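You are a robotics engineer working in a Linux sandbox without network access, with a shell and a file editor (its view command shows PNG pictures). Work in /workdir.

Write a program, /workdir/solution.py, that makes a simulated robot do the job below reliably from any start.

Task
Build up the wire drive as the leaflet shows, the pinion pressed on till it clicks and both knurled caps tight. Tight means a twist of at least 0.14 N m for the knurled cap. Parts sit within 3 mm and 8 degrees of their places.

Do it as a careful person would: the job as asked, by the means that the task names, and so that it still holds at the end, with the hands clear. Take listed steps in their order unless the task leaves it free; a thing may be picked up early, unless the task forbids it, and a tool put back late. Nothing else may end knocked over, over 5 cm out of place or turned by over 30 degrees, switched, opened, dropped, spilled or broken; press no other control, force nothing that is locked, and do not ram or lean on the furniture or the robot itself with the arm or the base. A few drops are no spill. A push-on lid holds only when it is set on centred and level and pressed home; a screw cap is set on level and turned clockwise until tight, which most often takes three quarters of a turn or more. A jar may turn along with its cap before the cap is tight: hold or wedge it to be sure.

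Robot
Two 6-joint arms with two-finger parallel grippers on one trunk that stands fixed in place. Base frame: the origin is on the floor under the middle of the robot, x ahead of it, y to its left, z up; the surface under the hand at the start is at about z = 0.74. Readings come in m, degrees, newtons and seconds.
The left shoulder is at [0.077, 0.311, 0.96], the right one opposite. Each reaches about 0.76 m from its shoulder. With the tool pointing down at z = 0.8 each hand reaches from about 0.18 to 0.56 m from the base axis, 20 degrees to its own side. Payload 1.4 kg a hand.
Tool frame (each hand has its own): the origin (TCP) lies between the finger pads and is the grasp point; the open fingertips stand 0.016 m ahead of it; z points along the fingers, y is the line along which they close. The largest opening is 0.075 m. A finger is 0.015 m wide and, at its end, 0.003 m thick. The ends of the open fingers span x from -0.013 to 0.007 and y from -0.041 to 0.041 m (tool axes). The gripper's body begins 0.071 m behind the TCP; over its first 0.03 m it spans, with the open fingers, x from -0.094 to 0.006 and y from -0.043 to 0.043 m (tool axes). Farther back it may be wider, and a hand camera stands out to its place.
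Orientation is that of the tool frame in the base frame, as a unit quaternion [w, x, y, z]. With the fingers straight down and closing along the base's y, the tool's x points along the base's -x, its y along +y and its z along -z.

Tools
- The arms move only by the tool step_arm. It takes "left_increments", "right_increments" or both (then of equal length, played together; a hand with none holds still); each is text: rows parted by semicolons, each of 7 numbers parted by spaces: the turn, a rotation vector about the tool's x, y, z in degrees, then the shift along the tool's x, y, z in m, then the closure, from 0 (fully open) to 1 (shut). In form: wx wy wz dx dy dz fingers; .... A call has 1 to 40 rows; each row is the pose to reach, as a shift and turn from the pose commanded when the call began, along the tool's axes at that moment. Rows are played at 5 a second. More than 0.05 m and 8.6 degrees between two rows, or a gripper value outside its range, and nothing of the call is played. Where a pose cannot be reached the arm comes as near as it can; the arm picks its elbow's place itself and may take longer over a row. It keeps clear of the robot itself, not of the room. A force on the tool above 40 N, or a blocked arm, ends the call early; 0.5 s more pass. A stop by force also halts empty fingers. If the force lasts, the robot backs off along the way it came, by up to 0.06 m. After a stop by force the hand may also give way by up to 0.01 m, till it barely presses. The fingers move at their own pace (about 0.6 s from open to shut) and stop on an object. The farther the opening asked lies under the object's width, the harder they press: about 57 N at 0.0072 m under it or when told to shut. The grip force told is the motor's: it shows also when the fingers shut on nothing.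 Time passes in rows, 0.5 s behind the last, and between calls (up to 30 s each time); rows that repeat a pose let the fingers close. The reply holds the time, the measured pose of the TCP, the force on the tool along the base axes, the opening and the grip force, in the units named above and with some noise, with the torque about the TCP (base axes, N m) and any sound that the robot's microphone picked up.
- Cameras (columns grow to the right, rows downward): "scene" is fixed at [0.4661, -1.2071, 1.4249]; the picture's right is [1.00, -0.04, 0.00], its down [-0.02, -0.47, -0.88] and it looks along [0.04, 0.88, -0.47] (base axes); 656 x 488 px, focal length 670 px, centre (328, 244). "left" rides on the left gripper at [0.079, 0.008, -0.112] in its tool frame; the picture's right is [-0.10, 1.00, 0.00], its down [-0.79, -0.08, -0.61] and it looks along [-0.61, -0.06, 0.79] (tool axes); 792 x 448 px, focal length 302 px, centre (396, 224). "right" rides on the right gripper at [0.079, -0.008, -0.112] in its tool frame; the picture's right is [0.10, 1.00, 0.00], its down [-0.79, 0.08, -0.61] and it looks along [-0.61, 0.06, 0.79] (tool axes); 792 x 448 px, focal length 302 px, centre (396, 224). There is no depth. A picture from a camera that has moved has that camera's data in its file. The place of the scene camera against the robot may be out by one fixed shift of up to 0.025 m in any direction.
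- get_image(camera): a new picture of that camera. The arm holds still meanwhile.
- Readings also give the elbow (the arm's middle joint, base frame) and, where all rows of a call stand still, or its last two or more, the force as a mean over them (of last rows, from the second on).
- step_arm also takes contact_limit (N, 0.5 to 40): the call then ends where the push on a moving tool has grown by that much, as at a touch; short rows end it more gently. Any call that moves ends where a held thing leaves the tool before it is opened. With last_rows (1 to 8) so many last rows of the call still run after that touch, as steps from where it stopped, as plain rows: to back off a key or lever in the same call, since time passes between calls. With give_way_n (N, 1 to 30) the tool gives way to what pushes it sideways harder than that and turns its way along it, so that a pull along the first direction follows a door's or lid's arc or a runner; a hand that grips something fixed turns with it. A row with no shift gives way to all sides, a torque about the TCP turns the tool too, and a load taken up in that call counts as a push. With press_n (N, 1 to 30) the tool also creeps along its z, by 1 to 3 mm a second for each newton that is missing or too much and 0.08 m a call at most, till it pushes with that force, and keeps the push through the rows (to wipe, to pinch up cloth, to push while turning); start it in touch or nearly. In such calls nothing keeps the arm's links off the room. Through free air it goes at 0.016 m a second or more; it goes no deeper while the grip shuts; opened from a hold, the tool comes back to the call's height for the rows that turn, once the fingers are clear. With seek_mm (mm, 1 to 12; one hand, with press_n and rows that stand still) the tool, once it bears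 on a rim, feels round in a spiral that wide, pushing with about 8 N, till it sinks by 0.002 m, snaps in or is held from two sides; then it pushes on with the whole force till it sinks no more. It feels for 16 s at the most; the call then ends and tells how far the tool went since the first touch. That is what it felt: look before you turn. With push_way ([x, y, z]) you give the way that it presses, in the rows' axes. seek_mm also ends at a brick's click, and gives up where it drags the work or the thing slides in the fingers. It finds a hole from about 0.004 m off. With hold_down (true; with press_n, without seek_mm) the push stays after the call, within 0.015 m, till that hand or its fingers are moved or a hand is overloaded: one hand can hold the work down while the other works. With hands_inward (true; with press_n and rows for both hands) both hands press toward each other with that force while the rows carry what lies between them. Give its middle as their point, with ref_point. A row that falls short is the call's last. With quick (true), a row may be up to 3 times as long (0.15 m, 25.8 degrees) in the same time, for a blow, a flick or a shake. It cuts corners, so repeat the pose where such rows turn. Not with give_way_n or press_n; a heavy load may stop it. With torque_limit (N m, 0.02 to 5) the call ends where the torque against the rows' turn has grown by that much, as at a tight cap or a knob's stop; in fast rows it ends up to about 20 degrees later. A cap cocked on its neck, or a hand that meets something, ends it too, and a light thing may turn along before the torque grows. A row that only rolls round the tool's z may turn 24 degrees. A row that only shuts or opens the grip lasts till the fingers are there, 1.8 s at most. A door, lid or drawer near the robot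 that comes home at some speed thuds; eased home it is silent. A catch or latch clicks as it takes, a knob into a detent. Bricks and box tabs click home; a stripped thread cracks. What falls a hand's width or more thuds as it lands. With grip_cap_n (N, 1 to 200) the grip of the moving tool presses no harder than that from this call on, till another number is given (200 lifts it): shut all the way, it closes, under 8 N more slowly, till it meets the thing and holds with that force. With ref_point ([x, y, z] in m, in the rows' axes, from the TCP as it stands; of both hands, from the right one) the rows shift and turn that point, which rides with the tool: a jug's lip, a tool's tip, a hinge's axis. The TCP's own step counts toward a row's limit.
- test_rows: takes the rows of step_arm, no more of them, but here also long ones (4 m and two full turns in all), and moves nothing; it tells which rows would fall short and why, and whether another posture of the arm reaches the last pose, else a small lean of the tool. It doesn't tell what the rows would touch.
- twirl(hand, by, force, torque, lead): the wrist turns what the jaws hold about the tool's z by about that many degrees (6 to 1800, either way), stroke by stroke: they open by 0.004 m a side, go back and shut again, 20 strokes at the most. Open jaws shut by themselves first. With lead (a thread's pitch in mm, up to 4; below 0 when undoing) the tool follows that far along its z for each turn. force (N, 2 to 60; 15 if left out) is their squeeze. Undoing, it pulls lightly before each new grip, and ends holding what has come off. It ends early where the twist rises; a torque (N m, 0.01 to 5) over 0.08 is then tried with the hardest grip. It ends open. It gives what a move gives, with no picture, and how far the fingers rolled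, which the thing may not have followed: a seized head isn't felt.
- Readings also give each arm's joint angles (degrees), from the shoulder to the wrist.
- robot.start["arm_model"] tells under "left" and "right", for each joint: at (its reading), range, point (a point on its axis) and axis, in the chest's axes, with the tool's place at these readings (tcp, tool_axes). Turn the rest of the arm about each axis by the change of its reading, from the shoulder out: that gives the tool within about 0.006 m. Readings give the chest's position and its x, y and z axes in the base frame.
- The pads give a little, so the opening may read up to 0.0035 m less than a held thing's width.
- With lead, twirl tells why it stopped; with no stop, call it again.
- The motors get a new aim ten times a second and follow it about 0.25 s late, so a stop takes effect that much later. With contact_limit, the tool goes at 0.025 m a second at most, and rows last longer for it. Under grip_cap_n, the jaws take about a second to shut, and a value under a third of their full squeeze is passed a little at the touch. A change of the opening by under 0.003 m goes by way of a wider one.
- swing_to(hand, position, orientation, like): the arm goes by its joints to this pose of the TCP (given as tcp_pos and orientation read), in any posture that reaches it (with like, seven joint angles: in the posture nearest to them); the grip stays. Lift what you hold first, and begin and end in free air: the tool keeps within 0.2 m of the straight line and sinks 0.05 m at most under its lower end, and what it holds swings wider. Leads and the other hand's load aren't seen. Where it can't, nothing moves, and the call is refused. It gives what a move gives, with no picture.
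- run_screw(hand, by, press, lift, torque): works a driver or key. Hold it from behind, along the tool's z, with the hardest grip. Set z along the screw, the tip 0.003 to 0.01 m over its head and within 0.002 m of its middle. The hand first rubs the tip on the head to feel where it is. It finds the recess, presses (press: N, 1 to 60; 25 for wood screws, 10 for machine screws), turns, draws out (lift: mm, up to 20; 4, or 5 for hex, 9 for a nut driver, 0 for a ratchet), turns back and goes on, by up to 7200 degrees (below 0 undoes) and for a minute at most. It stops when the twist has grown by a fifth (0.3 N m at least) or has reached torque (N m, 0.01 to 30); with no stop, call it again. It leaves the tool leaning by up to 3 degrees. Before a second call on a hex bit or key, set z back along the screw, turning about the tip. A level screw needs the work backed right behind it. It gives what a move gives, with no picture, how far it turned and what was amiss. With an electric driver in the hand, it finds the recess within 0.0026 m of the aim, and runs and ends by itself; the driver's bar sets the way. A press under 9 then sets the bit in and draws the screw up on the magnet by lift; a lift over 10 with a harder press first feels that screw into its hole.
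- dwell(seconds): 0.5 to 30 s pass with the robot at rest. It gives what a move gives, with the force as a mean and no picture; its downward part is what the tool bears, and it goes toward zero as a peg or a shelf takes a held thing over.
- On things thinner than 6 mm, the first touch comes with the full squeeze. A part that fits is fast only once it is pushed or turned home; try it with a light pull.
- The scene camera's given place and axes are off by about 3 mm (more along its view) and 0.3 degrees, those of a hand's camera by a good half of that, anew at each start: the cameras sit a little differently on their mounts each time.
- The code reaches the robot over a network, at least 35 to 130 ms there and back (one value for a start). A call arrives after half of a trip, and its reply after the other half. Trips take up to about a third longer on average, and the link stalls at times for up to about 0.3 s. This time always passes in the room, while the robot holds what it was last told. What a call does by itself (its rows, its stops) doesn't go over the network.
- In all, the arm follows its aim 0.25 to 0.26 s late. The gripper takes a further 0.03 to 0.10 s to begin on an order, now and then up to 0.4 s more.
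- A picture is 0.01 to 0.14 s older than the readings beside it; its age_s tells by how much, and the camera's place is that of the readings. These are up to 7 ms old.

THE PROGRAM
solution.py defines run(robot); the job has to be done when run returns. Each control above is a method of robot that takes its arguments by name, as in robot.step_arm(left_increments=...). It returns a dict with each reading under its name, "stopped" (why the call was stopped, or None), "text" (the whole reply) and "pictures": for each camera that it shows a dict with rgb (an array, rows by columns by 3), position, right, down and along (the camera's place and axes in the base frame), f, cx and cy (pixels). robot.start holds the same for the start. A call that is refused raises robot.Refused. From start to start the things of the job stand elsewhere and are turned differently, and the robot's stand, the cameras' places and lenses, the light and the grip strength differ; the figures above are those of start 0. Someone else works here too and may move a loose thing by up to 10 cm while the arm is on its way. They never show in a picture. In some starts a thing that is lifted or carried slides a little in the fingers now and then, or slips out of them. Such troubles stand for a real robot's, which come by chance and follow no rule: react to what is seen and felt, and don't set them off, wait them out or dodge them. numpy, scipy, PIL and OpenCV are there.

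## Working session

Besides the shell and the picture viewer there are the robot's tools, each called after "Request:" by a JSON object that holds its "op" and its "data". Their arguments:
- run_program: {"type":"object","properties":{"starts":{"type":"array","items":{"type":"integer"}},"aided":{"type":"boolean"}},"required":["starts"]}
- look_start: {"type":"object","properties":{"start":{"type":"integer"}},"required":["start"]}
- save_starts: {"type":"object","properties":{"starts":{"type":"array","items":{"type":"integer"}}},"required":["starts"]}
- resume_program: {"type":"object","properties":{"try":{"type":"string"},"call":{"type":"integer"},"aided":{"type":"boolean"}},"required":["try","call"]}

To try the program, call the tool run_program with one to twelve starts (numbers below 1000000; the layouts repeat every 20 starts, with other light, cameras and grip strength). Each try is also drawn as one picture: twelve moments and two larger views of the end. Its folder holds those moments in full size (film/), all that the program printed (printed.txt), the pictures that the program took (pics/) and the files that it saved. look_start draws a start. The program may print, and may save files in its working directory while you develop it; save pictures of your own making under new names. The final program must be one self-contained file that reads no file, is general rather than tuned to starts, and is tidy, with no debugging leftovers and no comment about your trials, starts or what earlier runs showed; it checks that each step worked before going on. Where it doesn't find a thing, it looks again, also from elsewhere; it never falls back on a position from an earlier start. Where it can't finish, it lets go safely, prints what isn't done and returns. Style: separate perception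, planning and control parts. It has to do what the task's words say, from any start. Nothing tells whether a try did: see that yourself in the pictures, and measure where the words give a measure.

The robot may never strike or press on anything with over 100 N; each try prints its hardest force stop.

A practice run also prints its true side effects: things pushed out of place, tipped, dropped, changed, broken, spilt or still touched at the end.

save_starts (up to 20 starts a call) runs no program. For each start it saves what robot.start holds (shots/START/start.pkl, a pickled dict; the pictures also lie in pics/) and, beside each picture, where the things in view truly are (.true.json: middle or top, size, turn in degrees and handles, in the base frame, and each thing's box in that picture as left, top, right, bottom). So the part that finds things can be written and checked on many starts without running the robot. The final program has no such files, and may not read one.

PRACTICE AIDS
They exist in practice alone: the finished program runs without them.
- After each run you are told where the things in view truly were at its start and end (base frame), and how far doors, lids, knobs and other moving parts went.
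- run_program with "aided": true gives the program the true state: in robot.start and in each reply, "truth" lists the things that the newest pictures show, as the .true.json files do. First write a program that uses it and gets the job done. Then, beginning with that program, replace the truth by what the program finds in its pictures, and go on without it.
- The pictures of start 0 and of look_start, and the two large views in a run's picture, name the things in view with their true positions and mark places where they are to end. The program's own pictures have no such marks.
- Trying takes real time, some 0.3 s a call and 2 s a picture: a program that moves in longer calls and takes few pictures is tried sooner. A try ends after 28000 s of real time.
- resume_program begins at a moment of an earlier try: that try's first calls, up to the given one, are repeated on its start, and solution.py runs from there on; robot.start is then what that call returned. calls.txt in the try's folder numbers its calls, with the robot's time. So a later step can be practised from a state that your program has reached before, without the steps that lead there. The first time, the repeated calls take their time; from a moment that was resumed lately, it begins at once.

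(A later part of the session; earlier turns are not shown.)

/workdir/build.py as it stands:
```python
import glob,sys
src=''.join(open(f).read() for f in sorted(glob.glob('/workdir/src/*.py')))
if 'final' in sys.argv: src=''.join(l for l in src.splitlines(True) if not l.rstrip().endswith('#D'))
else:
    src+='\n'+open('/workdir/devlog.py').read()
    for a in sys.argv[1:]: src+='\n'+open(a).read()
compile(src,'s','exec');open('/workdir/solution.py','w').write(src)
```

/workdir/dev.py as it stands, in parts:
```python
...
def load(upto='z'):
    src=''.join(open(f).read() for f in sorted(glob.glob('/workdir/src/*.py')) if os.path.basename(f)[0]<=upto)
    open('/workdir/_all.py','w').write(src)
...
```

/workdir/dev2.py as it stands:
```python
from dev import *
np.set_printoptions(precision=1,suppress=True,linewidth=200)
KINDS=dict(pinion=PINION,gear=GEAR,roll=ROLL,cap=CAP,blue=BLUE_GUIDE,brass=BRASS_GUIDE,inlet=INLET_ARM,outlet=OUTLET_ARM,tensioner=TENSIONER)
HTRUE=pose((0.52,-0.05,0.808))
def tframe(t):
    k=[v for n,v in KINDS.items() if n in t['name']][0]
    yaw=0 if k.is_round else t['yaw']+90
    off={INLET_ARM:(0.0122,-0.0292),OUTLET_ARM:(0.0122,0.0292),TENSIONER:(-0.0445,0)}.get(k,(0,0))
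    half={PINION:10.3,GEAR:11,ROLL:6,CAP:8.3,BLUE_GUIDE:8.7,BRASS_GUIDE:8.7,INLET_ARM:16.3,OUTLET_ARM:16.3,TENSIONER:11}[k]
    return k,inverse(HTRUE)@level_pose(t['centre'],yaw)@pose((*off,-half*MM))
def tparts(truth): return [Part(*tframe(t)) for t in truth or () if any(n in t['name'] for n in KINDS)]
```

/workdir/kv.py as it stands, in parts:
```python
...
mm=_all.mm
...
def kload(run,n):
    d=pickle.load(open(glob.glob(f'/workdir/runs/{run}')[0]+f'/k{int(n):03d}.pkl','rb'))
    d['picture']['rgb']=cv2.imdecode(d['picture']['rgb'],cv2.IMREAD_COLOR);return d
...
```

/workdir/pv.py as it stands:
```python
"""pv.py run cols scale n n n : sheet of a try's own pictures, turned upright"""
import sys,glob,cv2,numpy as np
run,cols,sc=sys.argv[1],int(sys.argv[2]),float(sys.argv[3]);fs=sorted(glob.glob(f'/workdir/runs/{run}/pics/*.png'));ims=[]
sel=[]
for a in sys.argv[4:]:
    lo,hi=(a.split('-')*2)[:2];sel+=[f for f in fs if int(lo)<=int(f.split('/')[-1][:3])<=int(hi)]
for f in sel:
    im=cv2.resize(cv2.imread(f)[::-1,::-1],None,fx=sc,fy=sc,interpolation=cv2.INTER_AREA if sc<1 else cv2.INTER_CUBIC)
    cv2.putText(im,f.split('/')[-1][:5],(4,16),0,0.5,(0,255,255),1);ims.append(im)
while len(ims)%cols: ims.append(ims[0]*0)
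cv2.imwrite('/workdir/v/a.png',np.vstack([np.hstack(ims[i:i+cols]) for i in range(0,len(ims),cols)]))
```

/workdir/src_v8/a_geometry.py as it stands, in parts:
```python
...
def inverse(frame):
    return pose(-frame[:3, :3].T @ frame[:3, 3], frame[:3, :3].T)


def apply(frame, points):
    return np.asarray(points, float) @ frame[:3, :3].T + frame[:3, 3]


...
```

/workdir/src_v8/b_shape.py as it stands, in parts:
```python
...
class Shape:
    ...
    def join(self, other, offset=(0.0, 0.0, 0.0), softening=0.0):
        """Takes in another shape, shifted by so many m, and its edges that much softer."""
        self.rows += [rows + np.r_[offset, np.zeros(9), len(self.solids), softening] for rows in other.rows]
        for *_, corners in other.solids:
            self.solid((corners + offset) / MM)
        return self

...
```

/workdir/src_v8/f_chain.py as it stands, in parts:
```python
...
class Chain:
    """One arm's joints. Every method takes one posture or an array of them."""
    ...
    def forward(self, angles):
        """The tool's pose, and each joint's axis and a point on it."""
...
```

View /workdir/v/a.png

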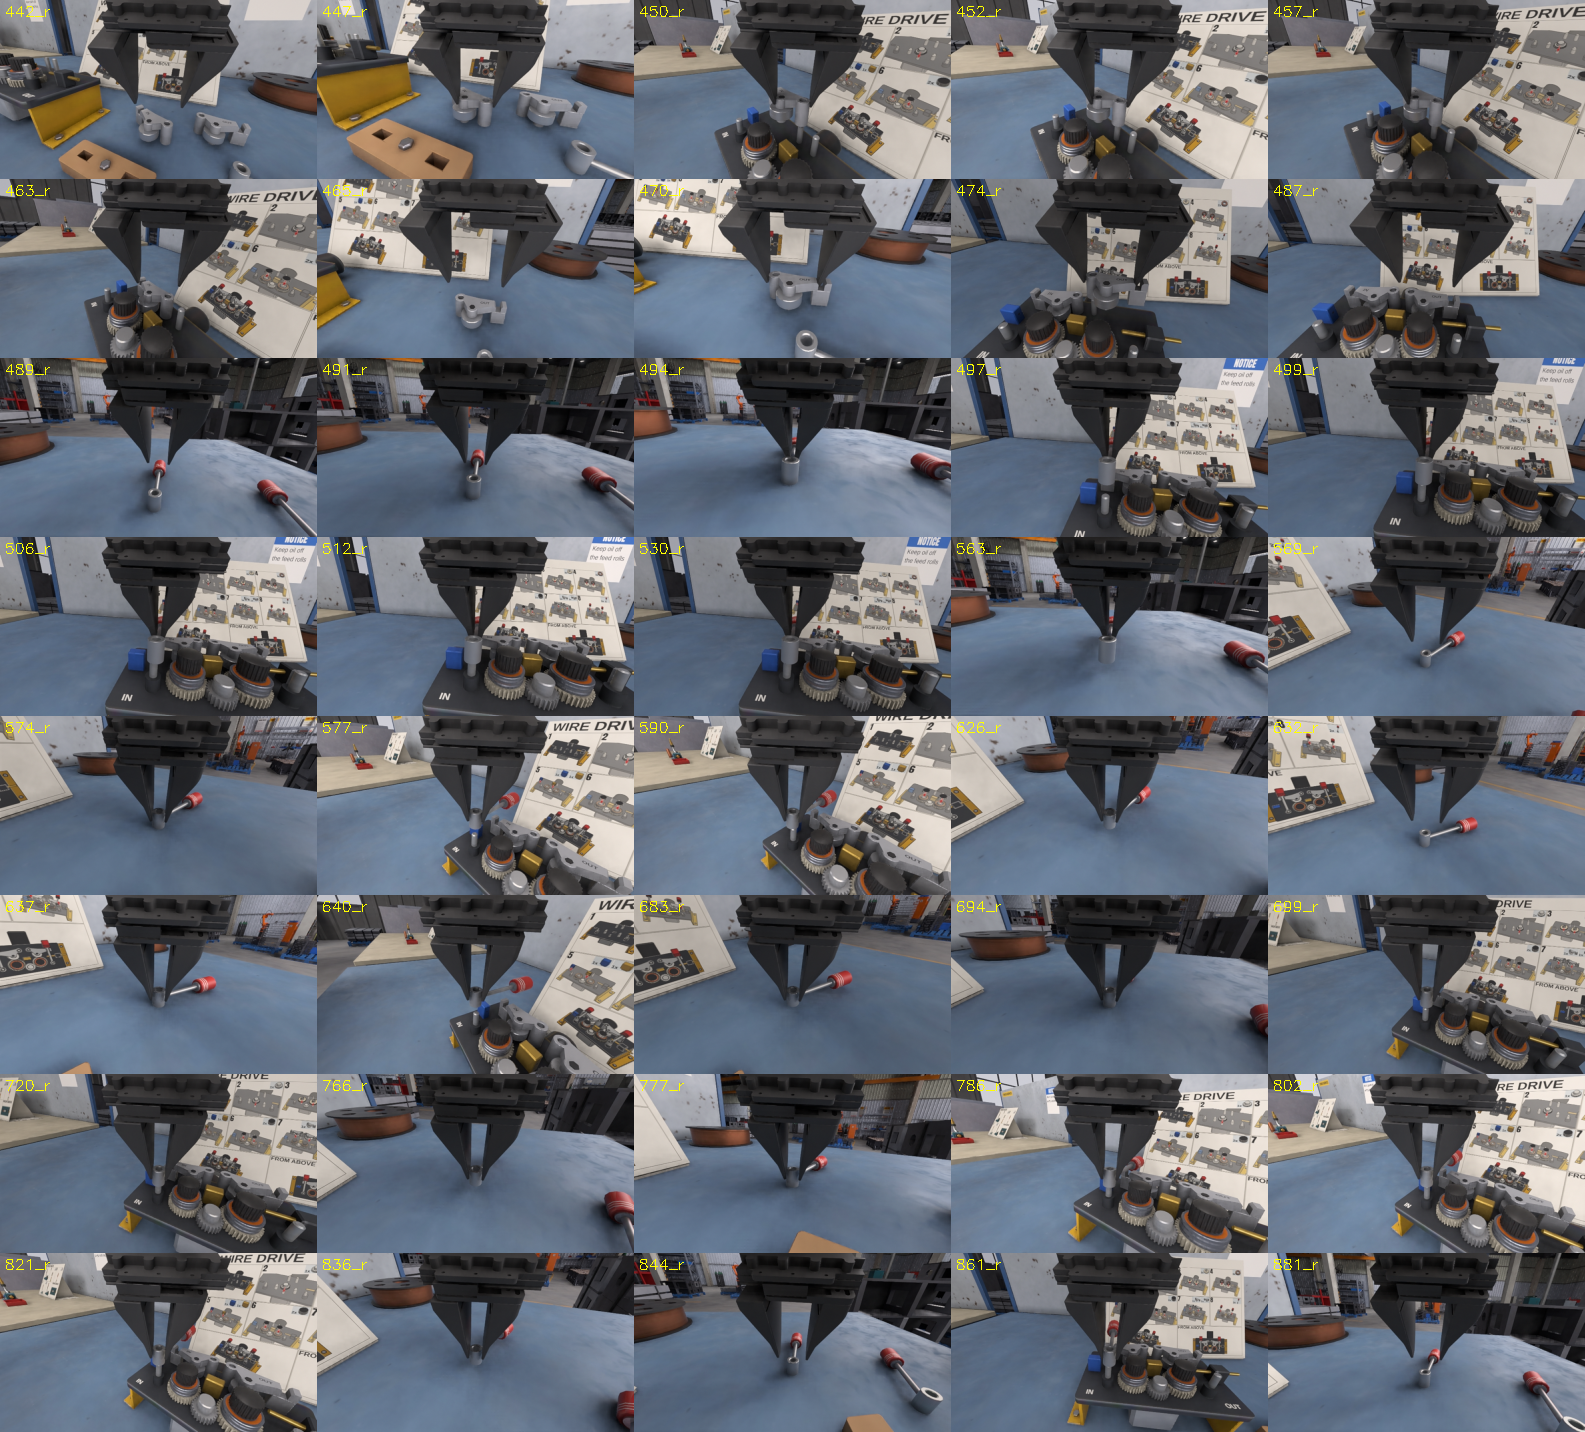

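```bash
cd /workdir; python - <<'EOF'
import cv2,numpy as np,glob
ims=[]
for n in (463,487,599,662,802,821):
    im=cv2.imread(glob.glob(f'runs/046_start177/pics/{n}_*.png')[0])[::-1,::-1]
    c=cv2.resize(im[190:390,330:570],None,fx=2.2,fy=2.2,interpolation=cv2.INTER_CUBIC);cv2.putText(c,str(n),(4,16),0,0.6,(0,255,255),2);ims.append(c)
cv2.imwrite('v/a.png',np.vstack([np.hstack(ims[:3]),np.hstack(ims[3:])]))
EOF
for d in runs/04[1-3]_* runs/047_*; do awk '/^STEP/{a=($3=="pressure");k=$2} a&&/^  down/{d=$0} a&&/^  inspect/{print k, d, $0}' $d/log.txt | sed 's/ *down \[[^|]*|[^ ]* [^ ]* \([^]]*\)\].*inspect[^|]*|[^ ]* [^ ]* \([^]]*\)\].*/ \1>\2/' | tr '\n' ' '; done | sed 's/inlet/i/g;s/outlet/o/g'
```

```text
i -0.3>-0.6 o 0.2>-0.2 i 0.3>0.4 o -0.2>1.6 i 0.5>0.8 o -0.3>-0.3 i 0.3>1.3 o 0.1>-1.1 i 0.3>0.8 o 0.3>0.0 i 0.2>-0.3 o -0.0>0.1 i 0.3>1.5 o 0.2>-0.2 i -0.4>-1.2 o 0.2>-0.9 i 0.1>1.5 o -0.0>-0.6 i 0.4>0.8 o -0.1>-0.4 i 0.3>0.2 o -0.2>0.0 i 0.1>0.7 o 0.4>-0.4 i -0.3>-1.0 o 0.0>0.1 i 0.4>0.2 o -0.0>-0.2 i -0.3>-1.5 o 0.0>-0.8 i -0.1>-0.4 o 0.3>-0.1 i 0.0>-0.1 o 0.1>-0.4 i 0.2>0.2 o 0.1>-0.4 i -0.2>0.2 o 0.2>-0.4 i -0.0>0.5 o -0.2>-1.0 i -0.1>0.8 o 0.1>-0.3 i 0.3>1.0 o -0.1>-0.0 i 0.2>-0.8 o -0.2>-0.6 i -0.3>-0.1 o 0.3>-0.4 i -0.1>1.0 o 0.1>-0.6 i 0.3>1.0 o -0.1>0.3 i 0.3>-0.7 o -0.0>-0.3 i 0.2>-0.1 o -0.2>-0.3 i 0.3>1.6 o 0.2>0.5 i -0.3>1.4 o 0.2>-0.0 i -0.4>0.7 o 0.1>1.4 
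```

View /workdir/v/a.png

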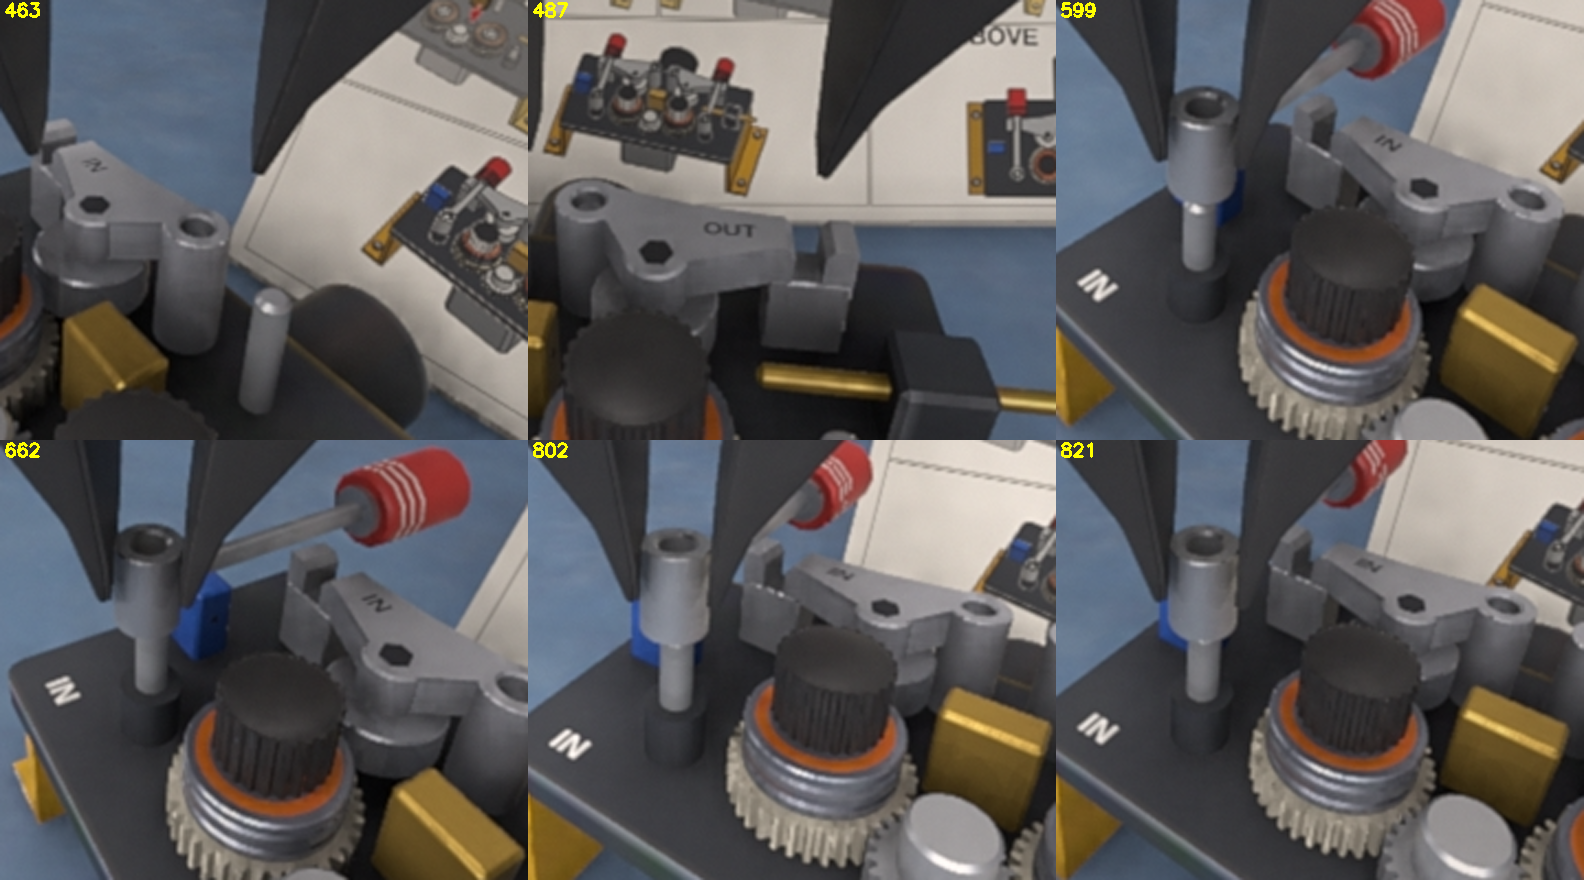

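```bash
cd /workdir; cat > pc.py <<'EOF'
import sys,glob
r=sys.argv[1];ps=sorted(int(f.split('/')[-1][:3]) for f in glob.glob(f'runs/{r}/pics/*.png'))[3:]
L=[l.split() for l in open(f'runs/{r}/calls.txt') if l[0].isdigit()];cs=[l[0] for l in L if l[3]=='get_image']
print(len(ps),len(cs),' '.join(f'{p}={c}' for p,c in zip(ps,cs) if int(sys.argv[2])<=p<=int(sys.argv[3])))
EOF
python pc.py 046_start177 445 510; python pc.py 046_start181 440 600; cat > solution.py <<'EOF'
def run(robot):
    r=robot.get_image(camera='right')
    print([(t['name'],t['centre'],t['yaw'],t.get('tilt')) for t in r['truth'] if 'arm' in t['name'] or 'tens' in t['name']]);print(robot.start['stopped'])
EOF
```

```text
229 229 447=400 450=403 452=405 457=410 463=416 465=418 467=420 470=423 474=426 476=428 481=433 487=439 489=441 491=443 494=446 497=449 499=451 502=454 506=458
139 139 441=395 443=397 445=399 448=402 455=409 457=411 459=413 461=415 464=417 466=419 468=421 470=423 472=425 474=427 477=430 486=438 488=440 490=442 492=444 494=446 496=448 499=451 502=454 509=460 511=462 513=464 515=466 517=468 519=470 523=474 526=477 529=479 532=482 537=487 539=489 541=491 546=496 549=499 551=501 556=506 561=511
```

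Request:
{"op": "resume_program", "data": {"try": "046_start177", "call": 459, "aided": true}}

```text
start 177: the program ran to its end; ended at 821 s after 1 calls; force stops 0; side effects: drive tension is still touched; picture: runs/048_start177/film.png
truly, at the start (base frame, m): brass wire guide middle [0.49, -0.235, 0.766], turned -90.0 degrees; blue wire guide middle [0.49, -0.295, 0.766], turned -90.0 degrees; drive gear middle [0.448, 0.133, 0.751], turned -96.0 degrees; feed roll middle [0.606, 0.117, 0.746], turned -85.0 degrees; inlet pressure arm middle [0.569, -0.274, 0.756], turned -117.0 degrees; tensioner middle [0.393, -0.37, 0.751], turned 158.0 degrees; drive gear middle [0.543, 0.169, 0.751], turned -71.0 degrees; feed roll middle [0.67, 0.225, 0.746], turned -87.0 degrees; outlet pressure arm middle [0.604, -0.379, 0.756], turned -82.0 degrees; tensioner middle [0.538, -0.44, 0.751], turned 169.0 degrees; motor pinion middle [0.383, 0.037, 0.75], turned -94.0 degrees; knurled cap middle [0.483, 0.206, 0.748], turned -95.0 degrees; knurled cap middle [0.529, 0.379, 0.748], turned -72.0 degrees
truly, at the end (base frame, m): brass wire guide middle [0.539, -0.05, 0.817], turned -90.0 degrees; blue wire guide middle [0.539, 0.042, 0.817], turned -90.0 degrees; drive gear middle [0.52, -0.018, 0.819], turned -115.0 degrees; feed roll middle [0.519, -0.018, 0.823], turned -124.0 degrees; inlet pressure arm middle [0.561, -0.008, 0.824], turned -93.0 degrees; tensioner middle [0.393, -0.37, 0.751], turned 158.0 degrees; drive gear middle [0.52, -0.082, 0.819], turned -102.0 degrees; feed roll middle [0.52, -0.082, 0.823], turned -126.0 degrees; outlet pressure arm middle [0.56, -0.092, 0.824], turned -89.0 degrees; tensioner middle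 [0.557, 0.02, 0.861], turned -90.0 degrees; motor pinion middle [0.506, -0.05, 0.819], turned 136.0 degrees; knurled cap middle [0.52, -0.082, 0.839], turned -123.0 degrees; knurled cap middle [0.52, -0.018, 0.839], turned -110.0 degrees; leaflet middle [0.789, -0.158, 0.873], turned -83.0 degrees
[('inlet pressure arm', [0.561, -0.008, 0.824], -93.0, 0), ('tensioner', [0.393, -0.37, 0.751], 158.0, 0), ('outlet pressure arm', [0.56, -0.092, 0.824], -89.0, 0), ('tensioner', [0.557, 0.02, 0.861], -90.0, 1)]
None
```

```bash
cd /workdir; awk '$1>=448&&$1<=470' runs/046_start177/calls.txt | awk '{printf "%s:%s%s ", $1,$2,substr($4,1,2)}'; echo; awk '$1>=398&&$1<=440' runs/046_start181/calls.txt | awk '{printf "%s:%s%s ", $1,$2,substr($4,1,2)}'; python pv.py 046_start181 3 0.66 492 494 502 509 511 513 515 517 519
```

```text
448:809.5st 449:809.6ge 450:811.3st 451:811.3ge 452:812.4st 453:814.1st 454:814.2ge 455:816.6st 456:817.9st 457:819.8st 458:819.9ge 459:821.0st 460:821.7st 461:822.5st 462:823.9st 463:823.9ge 464:826.4st 465:827.5st 466:829.5st 467:829.5ge 468:830.7st 469:832.4st 470:832.5ge 
398:763.0st 399:763.0ge 400:765.1st 401:766.1st 402:766.2ge 403:767.5st 404:769.6st 405:770.9st 406:772.7st 407:773.7sw 408:777.3st 409:777.4ge 410:782.6st 411:782.7ge 412:786.1st 413:786.2ge 414:790.0st 415:790.1ge 416:797.3st 417:797.3ge 418:803.2st 419:803.2ge 420:807.1st 421:807.2ge 422:813.2st 423:813.2ge 424:825.2st 425:825.2ge 426:826.6st 427:826.6ge 428:828.7st 429:829.7st 430:829.8ge 431:831.0st 432:836.2st 433:837.2st 434:838.4st 435:840.5st 436:841.5sw 437:845.5st 438:845.6ge 439:849.6st 440:849.6ge 
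```

View /workdir/v/a.png

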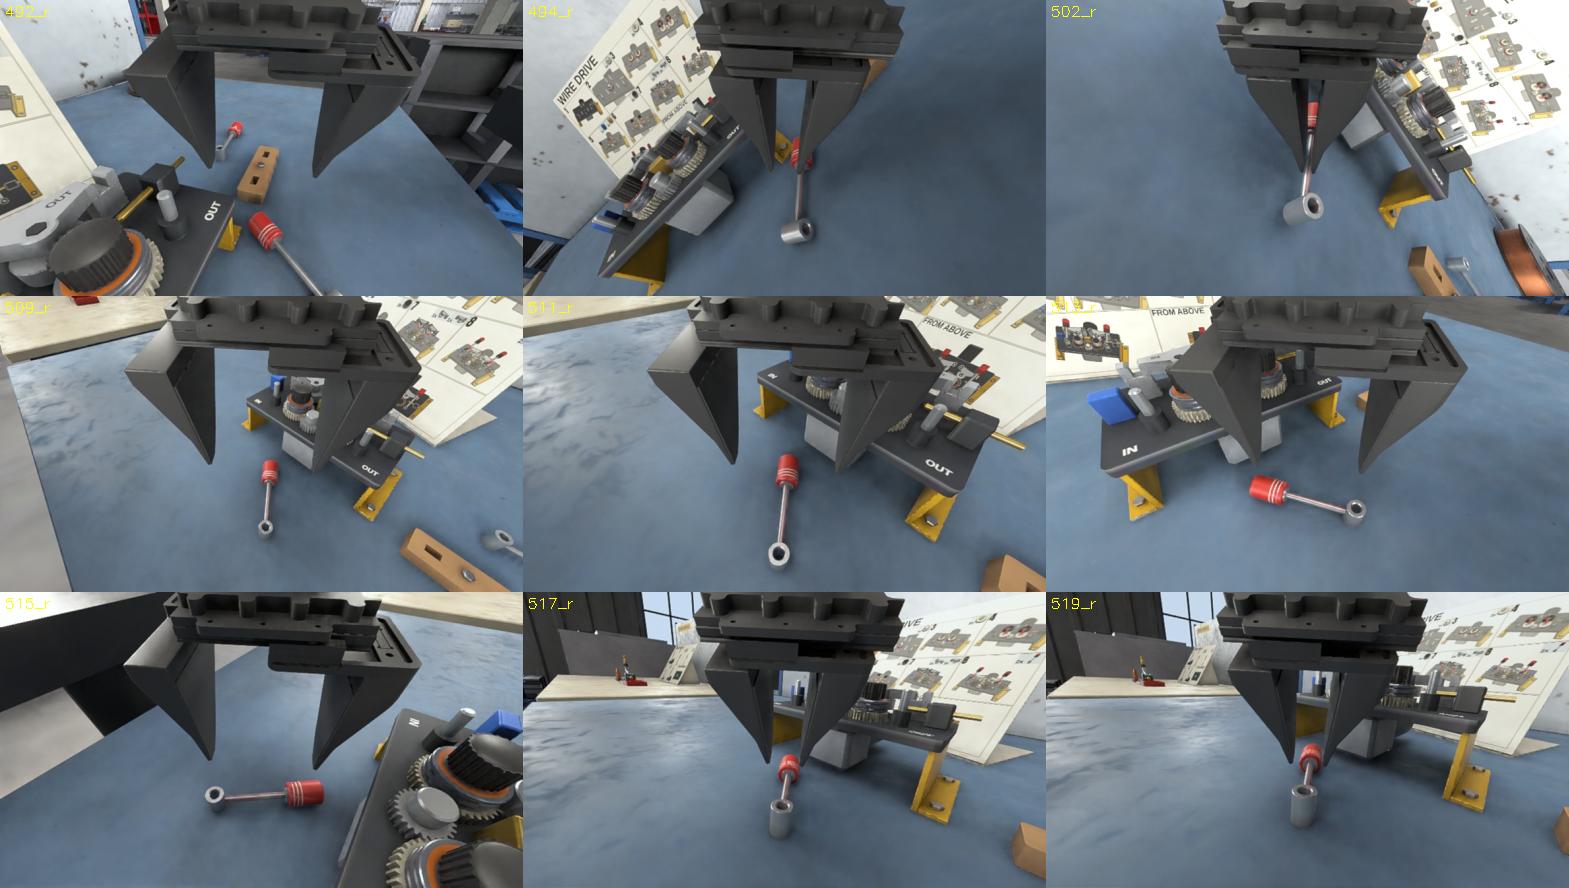

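```bash
cd /workdir; cat > solution.py <<'EOF'
def run(robot):
    s=robot.start
    print(s['stopped'],[l for l in s['text'].split('\n') if not l.startswith(('left','chest','truth','time','stopped'))])
    robot.get_image(camera='right');robot.get_image(camera='scene')
EOF
```

```text
(no output)
```

Request:
{"op": "resume_program", "data": {"try": "046_start181", "call": 432}}

```text
start 181: the program ran to its end; ended at 836 s after 2 calls; force stops 0; side effects: none; picture: runs/049_start181/film.png
truly, at the start (base frame, m): brass wire guide middle [0.49, -0.235, 0.766], turned -90.0 degrees; blue wire guide middle [0.49, -0.295, 0.766], turned -90.0 degrees; drive gear middle [0.412, 0.193, 0.751], turned -112.0 degrees; feed roll middle [0.564, 0.145, 0.746], turned -94.0 degrees; inlet pressure arm middle [0.616, -0.213, 0.756], turned -116.0 degrees; tensioner middle [0.463, -0.384, 0.751], turned -157.0 degrees; drive gear middle [0.502, 0.266, 0.751], turned -124.0 degrees; feed roll middle [0.643, 0.189, 0.746], turned -92.0 degrees; outlet pressure arm middle [0.638, -0.322, 0.756], turned -77.0 degrees; tensioner middle [0.565, -0.33, 0.751], turned -176.0 degrees; motor pinion middle [0.458, 0.014, 0.75], turned -67.0 degrees; knurled cap middle [0.581, 0.22, 0.748], turned -75.0 degrees; knurled cap middle [0.661, 0.354, 0.748], turned -99.0 degrees
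truly, at the end (base frame, m): brass wire guide middle [0.539, -0.05, 0.817], turned -90.0 degrees; blue wire guide middle [0.539, 0.042, 0.817], turned -91.0 degrees; drive gear middle [0.52, -0.082, 0.819], turned -142.0 degrees; feed roll middle [0.52, -0.083, 0.823], turned -114.0 degrees; inlet pressure arm middle [0.559, -0.008, 0.824], turned -88.0 degrees; tensioner middle [0.399, -0.18, 0.75], turned -157.0 degrees; drive gear middle [0.52, -0.018, 0.819], turned -153.0 degrees; feed roll middle [0.519, -0.018, 0.823], turned -141.0 degrees; outlet pressure arm middle [0.56, -0.092, 0.824], turned -90.0 degrees; motor pinion middle [0.506, -0.05, 0.819], turned 76.0 degrees; knurled cap middle [0.52, -0.018, 0.839], turned -95.0 degrees; knurled cap middle [0.52, -0.082, 0.839], turned -148.0 degrees
None ['right_tcp_pos: [0.394, -0.1908, 0.7813]', 'right_orientation: [-0.379, 0.75, -0.448, 0.305]', 'right_force: [1.2, 0.1, 1.0]', 'right_wrist_torque: [-0.03, 0.01, -0.02]', 'right_finger_gap: 0.0', 'right_grasp_force: 40.4', 'right_joint angles: [28.5, 44.7, 0.0, 162.8, -85.6, 96.9, -93.7]', 'right_elbow: [0.2446, -0.2006, 1.1466]', "right joints allow a turn about the tool's z of: [210.0, 0.0]"]
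```

Request:
{"op": "resume_program", "data": {"try": "046_start181", "call": 435}}

```text
start 181: the program ran to its end; ended at 841 s after 2 calls; force stops 1, the hardest at 40 N; side effects: none; picture: runs/050_start181/film.png
truly, at the start (base frame, m): brass wire guide middle [0.49, -0.235, 0.766], turned -90.0 degrees; blue wire guide middle [0.49, -0.295, 0.766], turned -90.0 degrees; drive gear middle [0.412, 0.193, 0.751], turned -112.0 degrees; feed roll middle [0.564, 0.145, 0.746], turned -94.0 degrees; inlet pressure arm middle [0.616, -0.213, 0.756], turned -116.0 degrees; tensioner middle [0.463, -0.384, 0.751], turned -157.0 degrees; drive gear middle [0.502, 0.266, 0.751], turned -124.0 degrees; feed roll middle [0.643, 0.189, 0.746], turned -92.0 degrees; outlet pressure arm middle [0.638, -0.322, 0.756], turned -77.0 degrees; tensioner middle [0.565, -0.33, 0.751], turned -176.0 degrees; motor pinion middle [0.458, 0.014, 0.75], turned -67.0 degrees; knurled cap middle [0.581, 0.22, 0.748], turned -75.0 degrees; knurled cap middle [0.661, 0.354, 0.748], turned -99.0 degrees
truly, at the end (base frame, m): brass wire guide middle [0.539, -0.05, 0.817], turned -90.0 degrees; blue wire guide middle [0.539, 0.042, 0.817], turned -91.0 degrees; feed roll middle [0.52, -0.083, 0.823], turned -114.0 degrees; inlet pressure arm middle [0.559, -0.008, 0.824], turned -88.0 degrees; tensioner middle [0.419, -0.184, 0.751], turned 26.0 degrees; drive gear middle [0.52, -0.018, 0.819], turned -153.0 degrees; feed roll middle [0.519, -0.018, 0.823], turned -141.0 degrees; outlet pressure arm middle [0.56, -0.092, 0.824], turned -90.0 degrees; motor pinion middle [0.506, -0.05, 0.819], turned 76.0 degrees; knurled cap middle [0.52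, -0.018, 0.839], turned -95.0 degrees; knurled cap middle [0.52, -0.082, 0.839], turned -148.0 degrees; leaflet middle [0.849, -0.03, 0.873], turned -110.0 degrees
stopped in row 6 (right hand): the force on the tool passed its limit at 40 N (the readings are from after the stop); the commanded pose is now the measured one ['right_tcp_pos: [0.4305, -0.1805, 0.7947]', 'right_orientation: [-0.386, 0.699, -0.539, 0.27]', 'right_force: [0.9, -0.1, 0.6]', 'right_wrist_torque: [-0.03, -0.01, 0.0]', 'right_finger_gap: 0.0751', 'right_grasp_force: 0.0', 'right_joint angles: [28.0, 33.2, 0.0, 153.5, -62.5, 98.8, -81.3]', 'right_elbow: [0.2064, -0.2194, 1.1824]', "right joints allow a turn about the tool's z of: [210.0, -30.0]", 'stops so far: 1, the hardest at 40 N']
```

```bash
cd /workdir; cat > solution.py <<'EOF'
def run(robot):
    s=robot.start
    print(s['stopped'],[l for l in s['text'].split('\n') if not l.startswith(('left','chest','truth','time','stopped'))])
    r=robot.get_image(camera='right')
    print([(t['name'],t['centre'],t['yaw'],t.get('tilt')) for t in r['truth'] if 'inlet' in t['name']])
EOF
awk '$1>=408&&$1<=417' runs/046_start177/calls.txt | awk '{printf "%s:%s%s ", $1,$2,substr($4,1,2)}'
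```

```text
408:755.5st 409:757.2st 410:757.3ge 411:760.2st 412:761.5st 413:762.3st 414:763.3st 415:765.0st 416:765.1ge 417:769.1st 
```

Request:
{"op": "resume_program", "data": {"try": "046_start177", "call": 412, "aided": true}}

```text
start 177: the program ran to its end; ended at 762 s after 1 calls; force stops 0; side effects: drive arm is still touched; picture: runs/051_start177/film.png
truly, at the start (base frame, m): brass wire guide middle [0.49, -0.235, 0.766], turned -90.0 degrees; blue wire guide middle [0.49, -0.295, 0.766], turned -90.0 degrees; drive gear middle [0.448, 0.133, 0.751], turned -96.0 degrees; feed roll middle [0.606, 0.117, 0.746], turned -85.0 degrees; inlet pressure arm middle [0.569, -0.274, 0.756], turned -117.0 degrees; tensioner middle [0.393, -0.37, 0.751], turned 158.0 degrees; drive gear middle [0.543, 0.169, 0.751], turned -71.0 degrees; feed roll middle [0.67, 0.225, 0.746], turned -87.0 degrees; outlet pressure arm middle [0.604, -0.379, 0.756], turned -82.0 degrees; tensioner middle [0.538, -0.44, 0.751], turned 169.0 degrees; motor pinion middle [0.383, 0.037, 0.75], turned -94.0 degrees; knurled cap middle [0.483, 0.206, 0.748], turned -95.0 degrees; knurled cap middle [0.529, 0.379, 0.748], turned -72.0 degrees
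truly, at the end (base frame, m): brass wire guide middle [0.539, -0.05, 0.817], turned -90.0 degrees; blue wire guide middle [0.539, 0.042, 0.817], turned -90.0 degrees; drive gear middle [0.52, -0.018, 0.819], turned -115.0 degrees; feed roll middle [0.519, -0.018, 0.823], turned -124.0 degrees; inlet pressure arm middle [0.56, -0.008, 0.826], turned -91.0 degrees; tensioner middle [0.393, -0.37, 0.751], turned 158.0 degrees; drive gear middle [0.52, -0.082, 0.819], turned -102.0 degrees; feed roll middle [0.52, -0.082, 0.823], turned -126.0 degrees; outlet pressure arm middle [0.604, -0.379, 0.756], turned -82.0 degrees; tensioner middle [0.538, -0.44, 0.751], turned 169.0 degrees; motor pinion middle [0.506, -0.05, 0.819], turned 136.0 degrees; knurled cap middle [0.52, -0.082, 0.839], turned -123.0 degrees; knurled cap middle [0.52, -0.018, 0.839], turned -110.0 degrees; leaflet middle [0.789, -0.158, 0.873], turned -83.0 degrees
None ['right_tcp_pos: [0.5595, -0.031, 0.8504]', 'right_orientation: [0.243, -0.385, 0.884, 0.11]', 'right_force: [-3.9, -1.2, -1.6]', 'right_wrist_torque: [0.0, -0.03, -0.06]', 'right_finger_gap: 0.041', 'right_grasp_force: 55.6', 'right_joint angles: [26.5, 55.1, 0.0, 55.7, 40.1, 79.2, -17.7]', 'right_elbow: [0.2702, -0.1921, 1.1121]', "right joints allow a turn about the tool's z of: [140.0, -100.0]"]
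[('inlet pressure arm', [0.56, -0.008, 0.826], -91.0, 1)]
```

```bash
cd /workdir; cp solution_final_046.py solution.py; awk '/^STEP brass.*t=(404|452|689) /{p=1} /^EXAMINE/{p=0} p' runs/047_start177/log.txt | grep -v -E "^  housing" | awk '/^STEP/{n=0} {n++} n<=26' | sed 's/F \[.*\] T \[[^]]*\]//;s/cpu=.*//' | cut -c1-140 | grep -E "STEP|held|locate|contact_limit.: 12|pic" | awk '/pic/{printf "p%s/%s",$2,$4;next} {print}'; cat res.py
```

```text
STEP brass wire guide right hold 6 0 -55 leans 95 10 yaws 106 100 from [-138.7 -160.5  -58.9] to [-140.  -160.   -60.7] cost 132 call 229 t=
p80/231  locate 0.68 80 [0.3 -1.9 -1.0|-0.1 0.1 -1.3] 
p81/233  locate 0.58 78 [0.3 0.0 -1.1|-0.1 -0.0 0.5] 
p82/236  held 44 0.50 [0.1 0.2 0.5|0.1 -0.2 0.1] 0.63  
p83/239  held 44 0.43 [0.1 -0.0 -0.1|-0.1 0.0 0.1] 0.70 [-0.5 2.2 -1.1|0.2 0.1 0.3] SLID 0.94 [-0.3 -0.8 -2.4|-7.1 -0.3 1.1] SLID 
    r rows 5 {'contact_limit': 12} miss [ 0.4 -1.7  4.5]  gap 21.2 
p84/245p85/247p86/249STEP brass wire guide right hold 6 0 -55 leans 94 10 yaws 107 100 from [-136.1 -171.4  -59.1] to [-140.  -160.   -60.7] cost 133 call 251 t=
p88/253  locate 0.69 80 [0.4 -0.9 -1.0|-0.1 0.1 -1.2] 
p89/255  locate 0.63 72 [0.2 0.2 -1.1|-0.1 0.0 -0.2] 
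p90/258  held 42 0.53 [-0.2 0.3 0.3|-0.4 -0.2 -0.0] 0.64  
p91/261  held 42 0.61 [0.1 0.4 -0.2|-0.1 -0.1 -0.1] 0.73  0.94 [0.8 -1.3 -2.4|-4.0 -2.4 -2.0] SLID 
    r rows 5 {'contact_limit': 12} miss [ 1.1 -1.5  5. ]  gap 20.9 
p92/267p93/269p94/271STEP brass wire guide right hold 6 0 -50 leans 91 5 yaws 100 80 from [-125.6 -196.3  -60.8] to [-140.  -220.   -60.9] cost 126 call 360 t=68
p127/362  locate 0.82 79 [-0.3 -0.2 -0.8|-0.0 0.2 -0.9] 
p128/364  locate 0.84 69 [0.3 0.8 -0.8|-0.1 0.1 -0.6] 
p129/367  held 28 0.82 [-0.1 0.0 0.1|-0.1 0.2 -0.1] 0.81  
p130/370  held 40 0.90 [0.2 -0.0 -0.3|-0.4 0.0 -0.1] 0.96  0.97  
    r rows 6 {'contact_limit': 12} miss [-1.3  1.5  9.2]  gap 20.9 the right forearm leant on something, up to 22 N
p131/377p132/379"""res.py run pic exp.py : builds a solution that restores the state at that picture and calls experiment(job,hand)"""
import sys,pickle,base64,subprocess
run,n,exp=sys.argv[1:4]
d=pickle.load(open(f'runs/{run}/k{int(n):03d}.pkl','rb'));d.pop('picture')
try: st=pickle.load(open(f'runs/{run}/start.pkl','rb'))
except Exception: raise
st={k:st[k] for k in ('arm_model','chest position','chest axes')}
open('_res.py','w').write(f'''
import base64
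def _run(robot):
    d,st=pickle.loads(base64.b64decode({base64.b64encode(pickle.dumps((d,st)))!r}))
    KN={{k.name:k for k,_ in STEPS}}
    r=robot.r.step_arm(**{{d['side']+'_increments':'0 0 0 0 0 0 %f'%(1-d['opening']/FULL_OPENING)}})
    fake=dict(position=[0,0,0],right=[1,0,0],down=[0,1,0],along=[0,0,1])
    robot.start={{**r,**st,'pictures':dict(left=fake,right=fake)}};ff=Hand.find_fingers;Hand.find_fingers=lambda *a:None
    job=Job(robot);Hand.find_fingers=ff;job.rig.calibration.__dict__.update(d['cal']);S=job.scene
    S.loose=[Part(KN[n],f,s,0.25) for n,f,s in d['loose']];S.fitted=[Part(KN[n],f) for n,f in d['fitted']];S.holders={{KN[n]:f for n,f in d['holders'].items()}}
    for s,h in job.rig.hands.items(): h.__dict__.update(d['hands'][s])
    h=job.rig.active=job.rig.hands[d['side']];h.correction=d['correction'];_calls[0]=d['call']+1
    if d['load']: h.load=Part(KN[d['load']],d['tool']@d['held']);h.held=d['held'];h.hold=h.load.kind.holds[d['hold']]
    pickle.dump({{**pickle.load(open('start.pkl','rb')),**st}},open('start.pkl','wb'))
    experiment(job,h)
''')
subprocess.run(['python','build.py','_res.py',exp]);print('resume',run,'call',d['call'])
```

```bash
cd /workdir; grep -h -o -E "(the (left|right) [a-z ]+ (leant|struck|hit|touched|met|brushed)[^#]*)" runs/04[0-7]_*/log.txt | sed 's/up to.*//' | sort | uniq -c; for d in runs/04[0-7]_*; do [ -f $d/log.txt ] && awk -v d=$d '/^STEP|^HOOK|^STROKE/{h=$0} /^  pic/{p=$2} /leant|struck/{sub(/.*gap/,"");print substr(d,6), substr(h,6,120), "pic",p, $0}' $d/log.txt; done | sed 's/from \[[^]]*\]//;s/cost.*pic/pic/' | cut -c1-200; cat runs/04[0-7]_*/log.txt | grep -E "^    [lr] " | sed 's/.*gap [-0-9.]* *//' | sed 's/[0-9.]\+/N/g' | cut -c1-110 | sort | uniq -c | sort -rn | head -20
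```

```text
      4 the right forearm leant on something, 
047_start177 brass wire guide right hold 6 0 -50 leans 91 5 yaws 100 80  to [-140.  -220.   -60.9] pic 130  20.9 the right forearm leant on something, up to 22 N
047_start177 brass wire guide right hold 6 0 -50 leans 91 5 yaws 100 80  to [-140.  -220.   -60.9] pic 130  20.9 the right forearm leant on something, up to 20 N
047_start177 brass wire guide right hold 6 0 -50 leans 91 5 yaws 100 80  to [-140.  -220.   -60.9] pic 130  38.3 the right forearm leant on something, up to 4 N
047_start177 brass wire guide right hold 6 0 -50 leans 91 5 yaws 100 80  to [-140.  -220.   -60.9] pic 130  38.3 the right forearm leant on something, up to 5 N
  12729 
     72 stopped in row N (right hand): the torque grew by the amount asked; the commanded pose is now the measured one
     36 heard: snap
     10 stopped in row N (right hand): the held thing left the tool; the commanded pose is now the measured one
      5 right hand out of reach, approached as far as the arm can: row N (row N: the arm can't take that pose from thi
      4 the right forearm leant on something, up to N N
      4 stopped in row N (right hand): LIMIT
      3 stopped in row N (left hand): the held thing left the tool; the commanded pose is now the measured one
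      2 heard: thud ## stopped in row N (right hand): the held thing left the tool; the commanded pose is now the meas
      1 stopped in row N (left hand): LIMIT
      1 heard: thud ## stopped in row N (left hand): the held thing left the tool; the commanded pose is now the measu
```

```bash
cd /workdir; sed -n 1,75p src/f_chain.py
```

```text
# ----------------------------------------------------------------------------
# The arms' kinematics, and their calibration against the housing.
# Joint angles are in radians here.
# ----------------------------------------------------------------------------

def tool_rotation(yaw, tilt):
    """Fingers down, then tilted so that they point ahead, and turned to the yaw."""
    return turn_z(yaw) @ turn((0, -np.radians(tilt), 0)) @ np.diag([-1.0, 1.0, -1.0])


class Chain:
    """One arm's joints. Every method takes one posture or an array of them."""

    USED = [0, 1, 3, 4, 5, 6]
    ELBOW = 2

    def __init__(self, start, side):
        model = start["arm_model"][side]
        chest = pose(start["chest position"], Rotation.from_matrix(np.transpose(start["chest axes"])).as_matrix())
        self.rest = np.radians(model["at"])[self.USED]
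        self.low, self.high = np.radians(model["range"])[self.USED].T
        self.axes = unit(np.array(model["axis"])[self.USED]) @ chest[:3, :3].T
        self.points = apply(chest, model["point"])[self.USED]
        self.end = chest @ pose(model["tcp"], Rotation.from_matrix(np.transpose(model["tool_axes"])).as_matrix())
        self.twists = np.zeros((6, 4, 4))
        self.twists[:, :3, :3] = np.cross(np.eye(3)[None], self.axes[:, None])
        self.twists[:, :3, 3] = -np.cross(self.axes, self.points)
        self.shoulder = self.points[0]

    def forward(self, angles):
        """The tool's pose, and each joint's axis and a point on it."""
        change = (np.asarray(angles) - self.rest)[..., None, None]
        moves = np.eye(4) + np.sin(change) * self.twists + (1 - np.cos(change)) * (self.twists @ self.twists)
        for joint in range(1, 6):
            moves[..., joint, :, :] = moves[..., joint - 1, :, :] @ moves[..., joint, :, :]
        axes = (moves[..., :3, :3] @ self.axes[..., None])[..., 0]
        points = (moves[..., :3, :3] @ self.points[..., None])[..., 0] + moves[..., :3, 3]
        return moves[..., 5, :, :] @ self.end, axes, points

    def tool(self, angles):
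        return self.forward(angles)[0]

    def solve(self, targets, guess=None):
        """The postures for an array of tool poses, and which of them were reached."""
        targets, lever = np.asarray(targets), 0.2
        if guess is None:
            offset = targets[:, :2, 3] - self.shoulder[:2]
            bearing = np.arctan2(offset[:, 1], offset[:, 0])
            heading = np.arctan2(-targets[:, 0, 1], targets[:, 1, 1])
            guess = np.tile(np.radians([0.0, 45, 70, 55, 90, 0]), (len(targets), 1))
            guess[:, 0], guess[:, 5] = bearing, np.radians(wrap(np.degrees(bearing - heading)))
        postures, open_ = np.broadcast_to(guess, (len(targets), 6)).copy(), np.arange(len(targets))
        for _ in range(16):
            tools, axes, points = self.forward(postures[open_])
            twist = np.cross(tools[:, :3, :3], targets[open_, :3, :3], axis=1).sum(2) / 2
            miss = np.c_[targets[open_, :3, 3] - tools[:, :3, 3], lever * twist]
            rates = np.concatenate([np.cross(axes, tools[:, None, :3, 3] - points), lever * axes], axis=2)
            step = np.linalg.solve(rates @ rates.transpose(0, 2, 1) + 2e-5 * np.eye(6), rates @ miss[..., None])[..., 0]
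            postures[open_] += step / np.maximum(1.0, np.abs(step).max(1, keepdims=True) / 0.4)
            postures[:, self.ELBOW] = np.maximum(postures[:, self.ELBOW], np.radians(22))
            open_ = open_[np.abs(miss).max(1) > 2e-5]
            if not len(open_):
                break
        return postures, np.abs(self.tool(postures) - targets).max((1, 2)) < 3e-4

    def room(self, angles):
        """How many degrees a posture keeps from the joints' limits and from a straight elbow."""
        limits = np.minimum(angles - self.low, self.high - angles).min(-1)
        return np.minimum(np.degrees(limits), np.degrees(angles[..., self.ELBOW]) - 30)

    def loads(self, angles):
        """The joints' torques under the arm's own weight, in N m."""
        tool, axes, points = self.forward(angles)
        arm = (points[..., 1:4, :] + points[..., 2:5, :]) / 2
        wrist = points[..., 5:, :] + np.array([[0], [0.06]]) * tool[..., None, :3, 2]
```

```bash
cd /workdir; export OMP_NUM_THREADS=1 OPENBLAS_NUM_THREADS=1; ulimit -v 2500000; cat > t44.py <<'EOF'
from kv import *
st=pickle.load(open('runs/047_start177/start.pkl','rb'));c=Chain(st,'right')
for n in (83,130):
    d=kload('047_start177',n);T,ax,pts=c.forward(d['angles']);print(np.degrees(d['angles']),mm(apply(inverse(HTRUE),pts)).tolist(),mm(d['tool'][:3,3]),d['tool'][:3,:3].round(2).tolist(),ax[3:].round(2).tolist())
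EOF
timeout 100 python t44.py; ls runs/047_start177/film; awk '/call 360 t=689/{p=1} p{print} /pic 131/{exit}' runs/047_start177/log.txt | tail -12 | cut -c1-150
```

```text
[ 39.7  54.7  92.9  59.7 126.5 -49.1] [[-460.0, -250.1, 111.3], [-444.6, -237.2, 152.2], [-279.0, -99.6, 304.9], [-139.0, 16.8, 130.3], [-138.1, 17.5, 46.4], [-161.7, -29.4, 39.4]] [-142.1 -150.8  -21.2] [[0.12, -0.99, 0.11], [-0.7, -0.16, -0.69], [0.7, 0.01, -0.71]] [[-0.64, 0.77, -0.0], [-0.68, -0.57, 0.46], [0.1, -0.69, -0.71]]
[ 28.2  57.9  86.6  67.5 122.2 -41.3] [[-460.0, -250.1, 111.3], [-442.4, -240.6, 152.2], [-245.2, -135.1, 292.6], [-76.7, -45.0, 128.1], [-81.7, -47.6, 44.4], [-116.3, -87.5, 40.0]] [-138.6 -208.2  -21.7] [[-0.11, -0.99, -0.13], [-0.71, 0.17, -0.68], [0.7, 0.01, -0.72]] [[-0.47, 0.88, -0.0], [-0.75, -0.4, 0.53], [-0.14, -0.68, -0.72]]
00_0s.png
01_49s.png
02_92s.png
03_132s.png
04_187s.png
05_261s.png
06_417s.png
07_597s.png
08_836s.png
09_979s.png
10_1146s.png
11_1303s.png
    r rows 20  miss [-1.2  2.4 -1.4] F [-0.6 -0.4 -0.1] T [2. 3. 0.] gap 20.9 
  housing 0.00 0 [0.0 0.0 0.0|0.0 0.0 0.0]
  pic 130 call 370 t=715 cpu=195
  held 40 0.90 [0.2 -0.0 -0.3|-0.4 0.0 -0.1] 0.96  0.97  
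    r rows 6 {'contact_limit': 12} miss [-1.3  1.5  9.2] F [-2.5 -1.6  5.7] T [-2. 12.  0.] gap 20.9 the right forearm leant on something, up to 22 N
    r rows 3  miss [-0.1  0.3  1.8] F [-1.4 -1.3  0.8] T [0. 0. 2.] gap 20.9 the right forearm leant on something, up to 20 N
    r rows 1  miss [-0.1  0.2  1.9] F [-0.9 -2.1  1.5] T [-2.  0.  0.] gap 38.3 the right forearm leant on something, up to 4 N
    r rows 7  miss [ 0.6 -0.5 -2.2] F [ 0.  -0.7 -0.9] T [-1. -4.  2.] gap 38.3 the right forearm leant on something, up to 5 N
    r swing 1  miss [ 0.9 -0.5 -1.7] F [ 0.1  0.1 -0.8] T [-1. -2.  4.] gap 38.3 
    r rows 18  miss [-0.6 -0.4 -0.2] F [ 1.4 -0.2  0.8] T [ 0. -1.  2.] gap 74.7 
  housing 0.85 192 [0.9 -0.4 0.1|-0.1 -0.0 -0.1]
  pic 131 call 377 t=726 cpu=195
```

```bash
cd /workdir; export OMP_NUM_THREADS=1 OPENBLAS_NUM_THREADS=1; ulimit -v 2500000; cat > t44.py <<'EOF'
from kv import *
R=[]
def dist(p,lo,hi): return np.linalg.norm(p-np.clip(p,lo,hi),axis=-1)
for r in sorted(glob.glob('runs/04[0-37]_*')):
    st=pickle.load(open(r+'/start.pkl','rb'));C={s:Chain(st,s) for s in('left','right')}
    for f in sorted(glob.glob(r+'/k*.pkl')):
        d=pickle.load(open(f,'rb'));p=apply(inverse(HTRUE),C[d['side']].forward(d['angles'])[2])[3:5]*1e3
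        R.append((dist(p,(-38,-108,-68),(73,108,0)).min(),dist(p,(-18,-100,0),(60,100,39)).min(),p[:,2].min()+68,f[5:-4],p[1].round()))
for k in range(3):
    print(k,[(round(r[k]),r[3],r[4].tolist()) for r in sorted(R,key=lambda r:r[k])[:7]],np.percentile([r[k] for r in R],(1,5)))
EOF
timeout 500 python t44.py; python - <<'EOF'
import cv2,numpy as np
ims=[cv2.resize(cv2.imread(f'/workdir/runs/047_start177/film/{f}')[20:330,90:420],None,fx=1.6,fy=1.6,interpolation=cv2.INTER_CUBIC) for f in('06_417s.png','07_597s.png','09_979s.png')]
cv2.imwrite('/workdir/v/a.png',np.hstack(ims))
EOF
```

```text
0 [(62, '047_start177/k130', [-82.0, -48.0, 44.0]), (106, '042_start114/k105', [43.0, -196.0, 58.0]), (110, '047_start177/k091', [-136.0, 15.0, 49.0]), (110, '047_start177/k083', [-138.0, 18.0, 46.0]), (111, '047_start177/k099', [-137.0, 17.0, 50.0]), (112, '047_start177/k115', [-139.0, 17.0, 47.0]), (113, '047_start177/k107', [-140.0, 16.0, 48.0])] [155.  180.6]
1 [(64, '047_start177/k130', [-82.0, -48.0, 44.0]), (89, '043_start130/k133', [94.0, -146.0, 108.0]), (98, '042_start114/k105', [43.0, -196.0, 58.0]), (107, '042_start118/k017', [-66.0, 122.0, 131.0]), (107, '043_start138/k017', [-64.0, 122.0, 133.0]), (110, '047_start177/k074', [4.0, -178.0, 117.0]), (110, '041_start125/k050', [-100.0, 121.0, 110.0])] [129.1 154. ]
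2 [(112, '047_start177/k130', [-82.0, -48.0, 44.0]), (114, '047_start177/k083', [-138.0, 18.0, 46.0]), (115, '047_start177/k115', [-139.0, 17.0, 47.0]), (116, '047_start177/k107', [-140.0, 16.0, 48.0]), (117, '047_start177/k091', [-136.0, 15.0, 49.0]), (118, '047_start177/k099', [-137.0, 17.0, 50.0]), (126, '042_start114/k105', [43.0, -196.0, 58.0])] [186.2 206.1]
```

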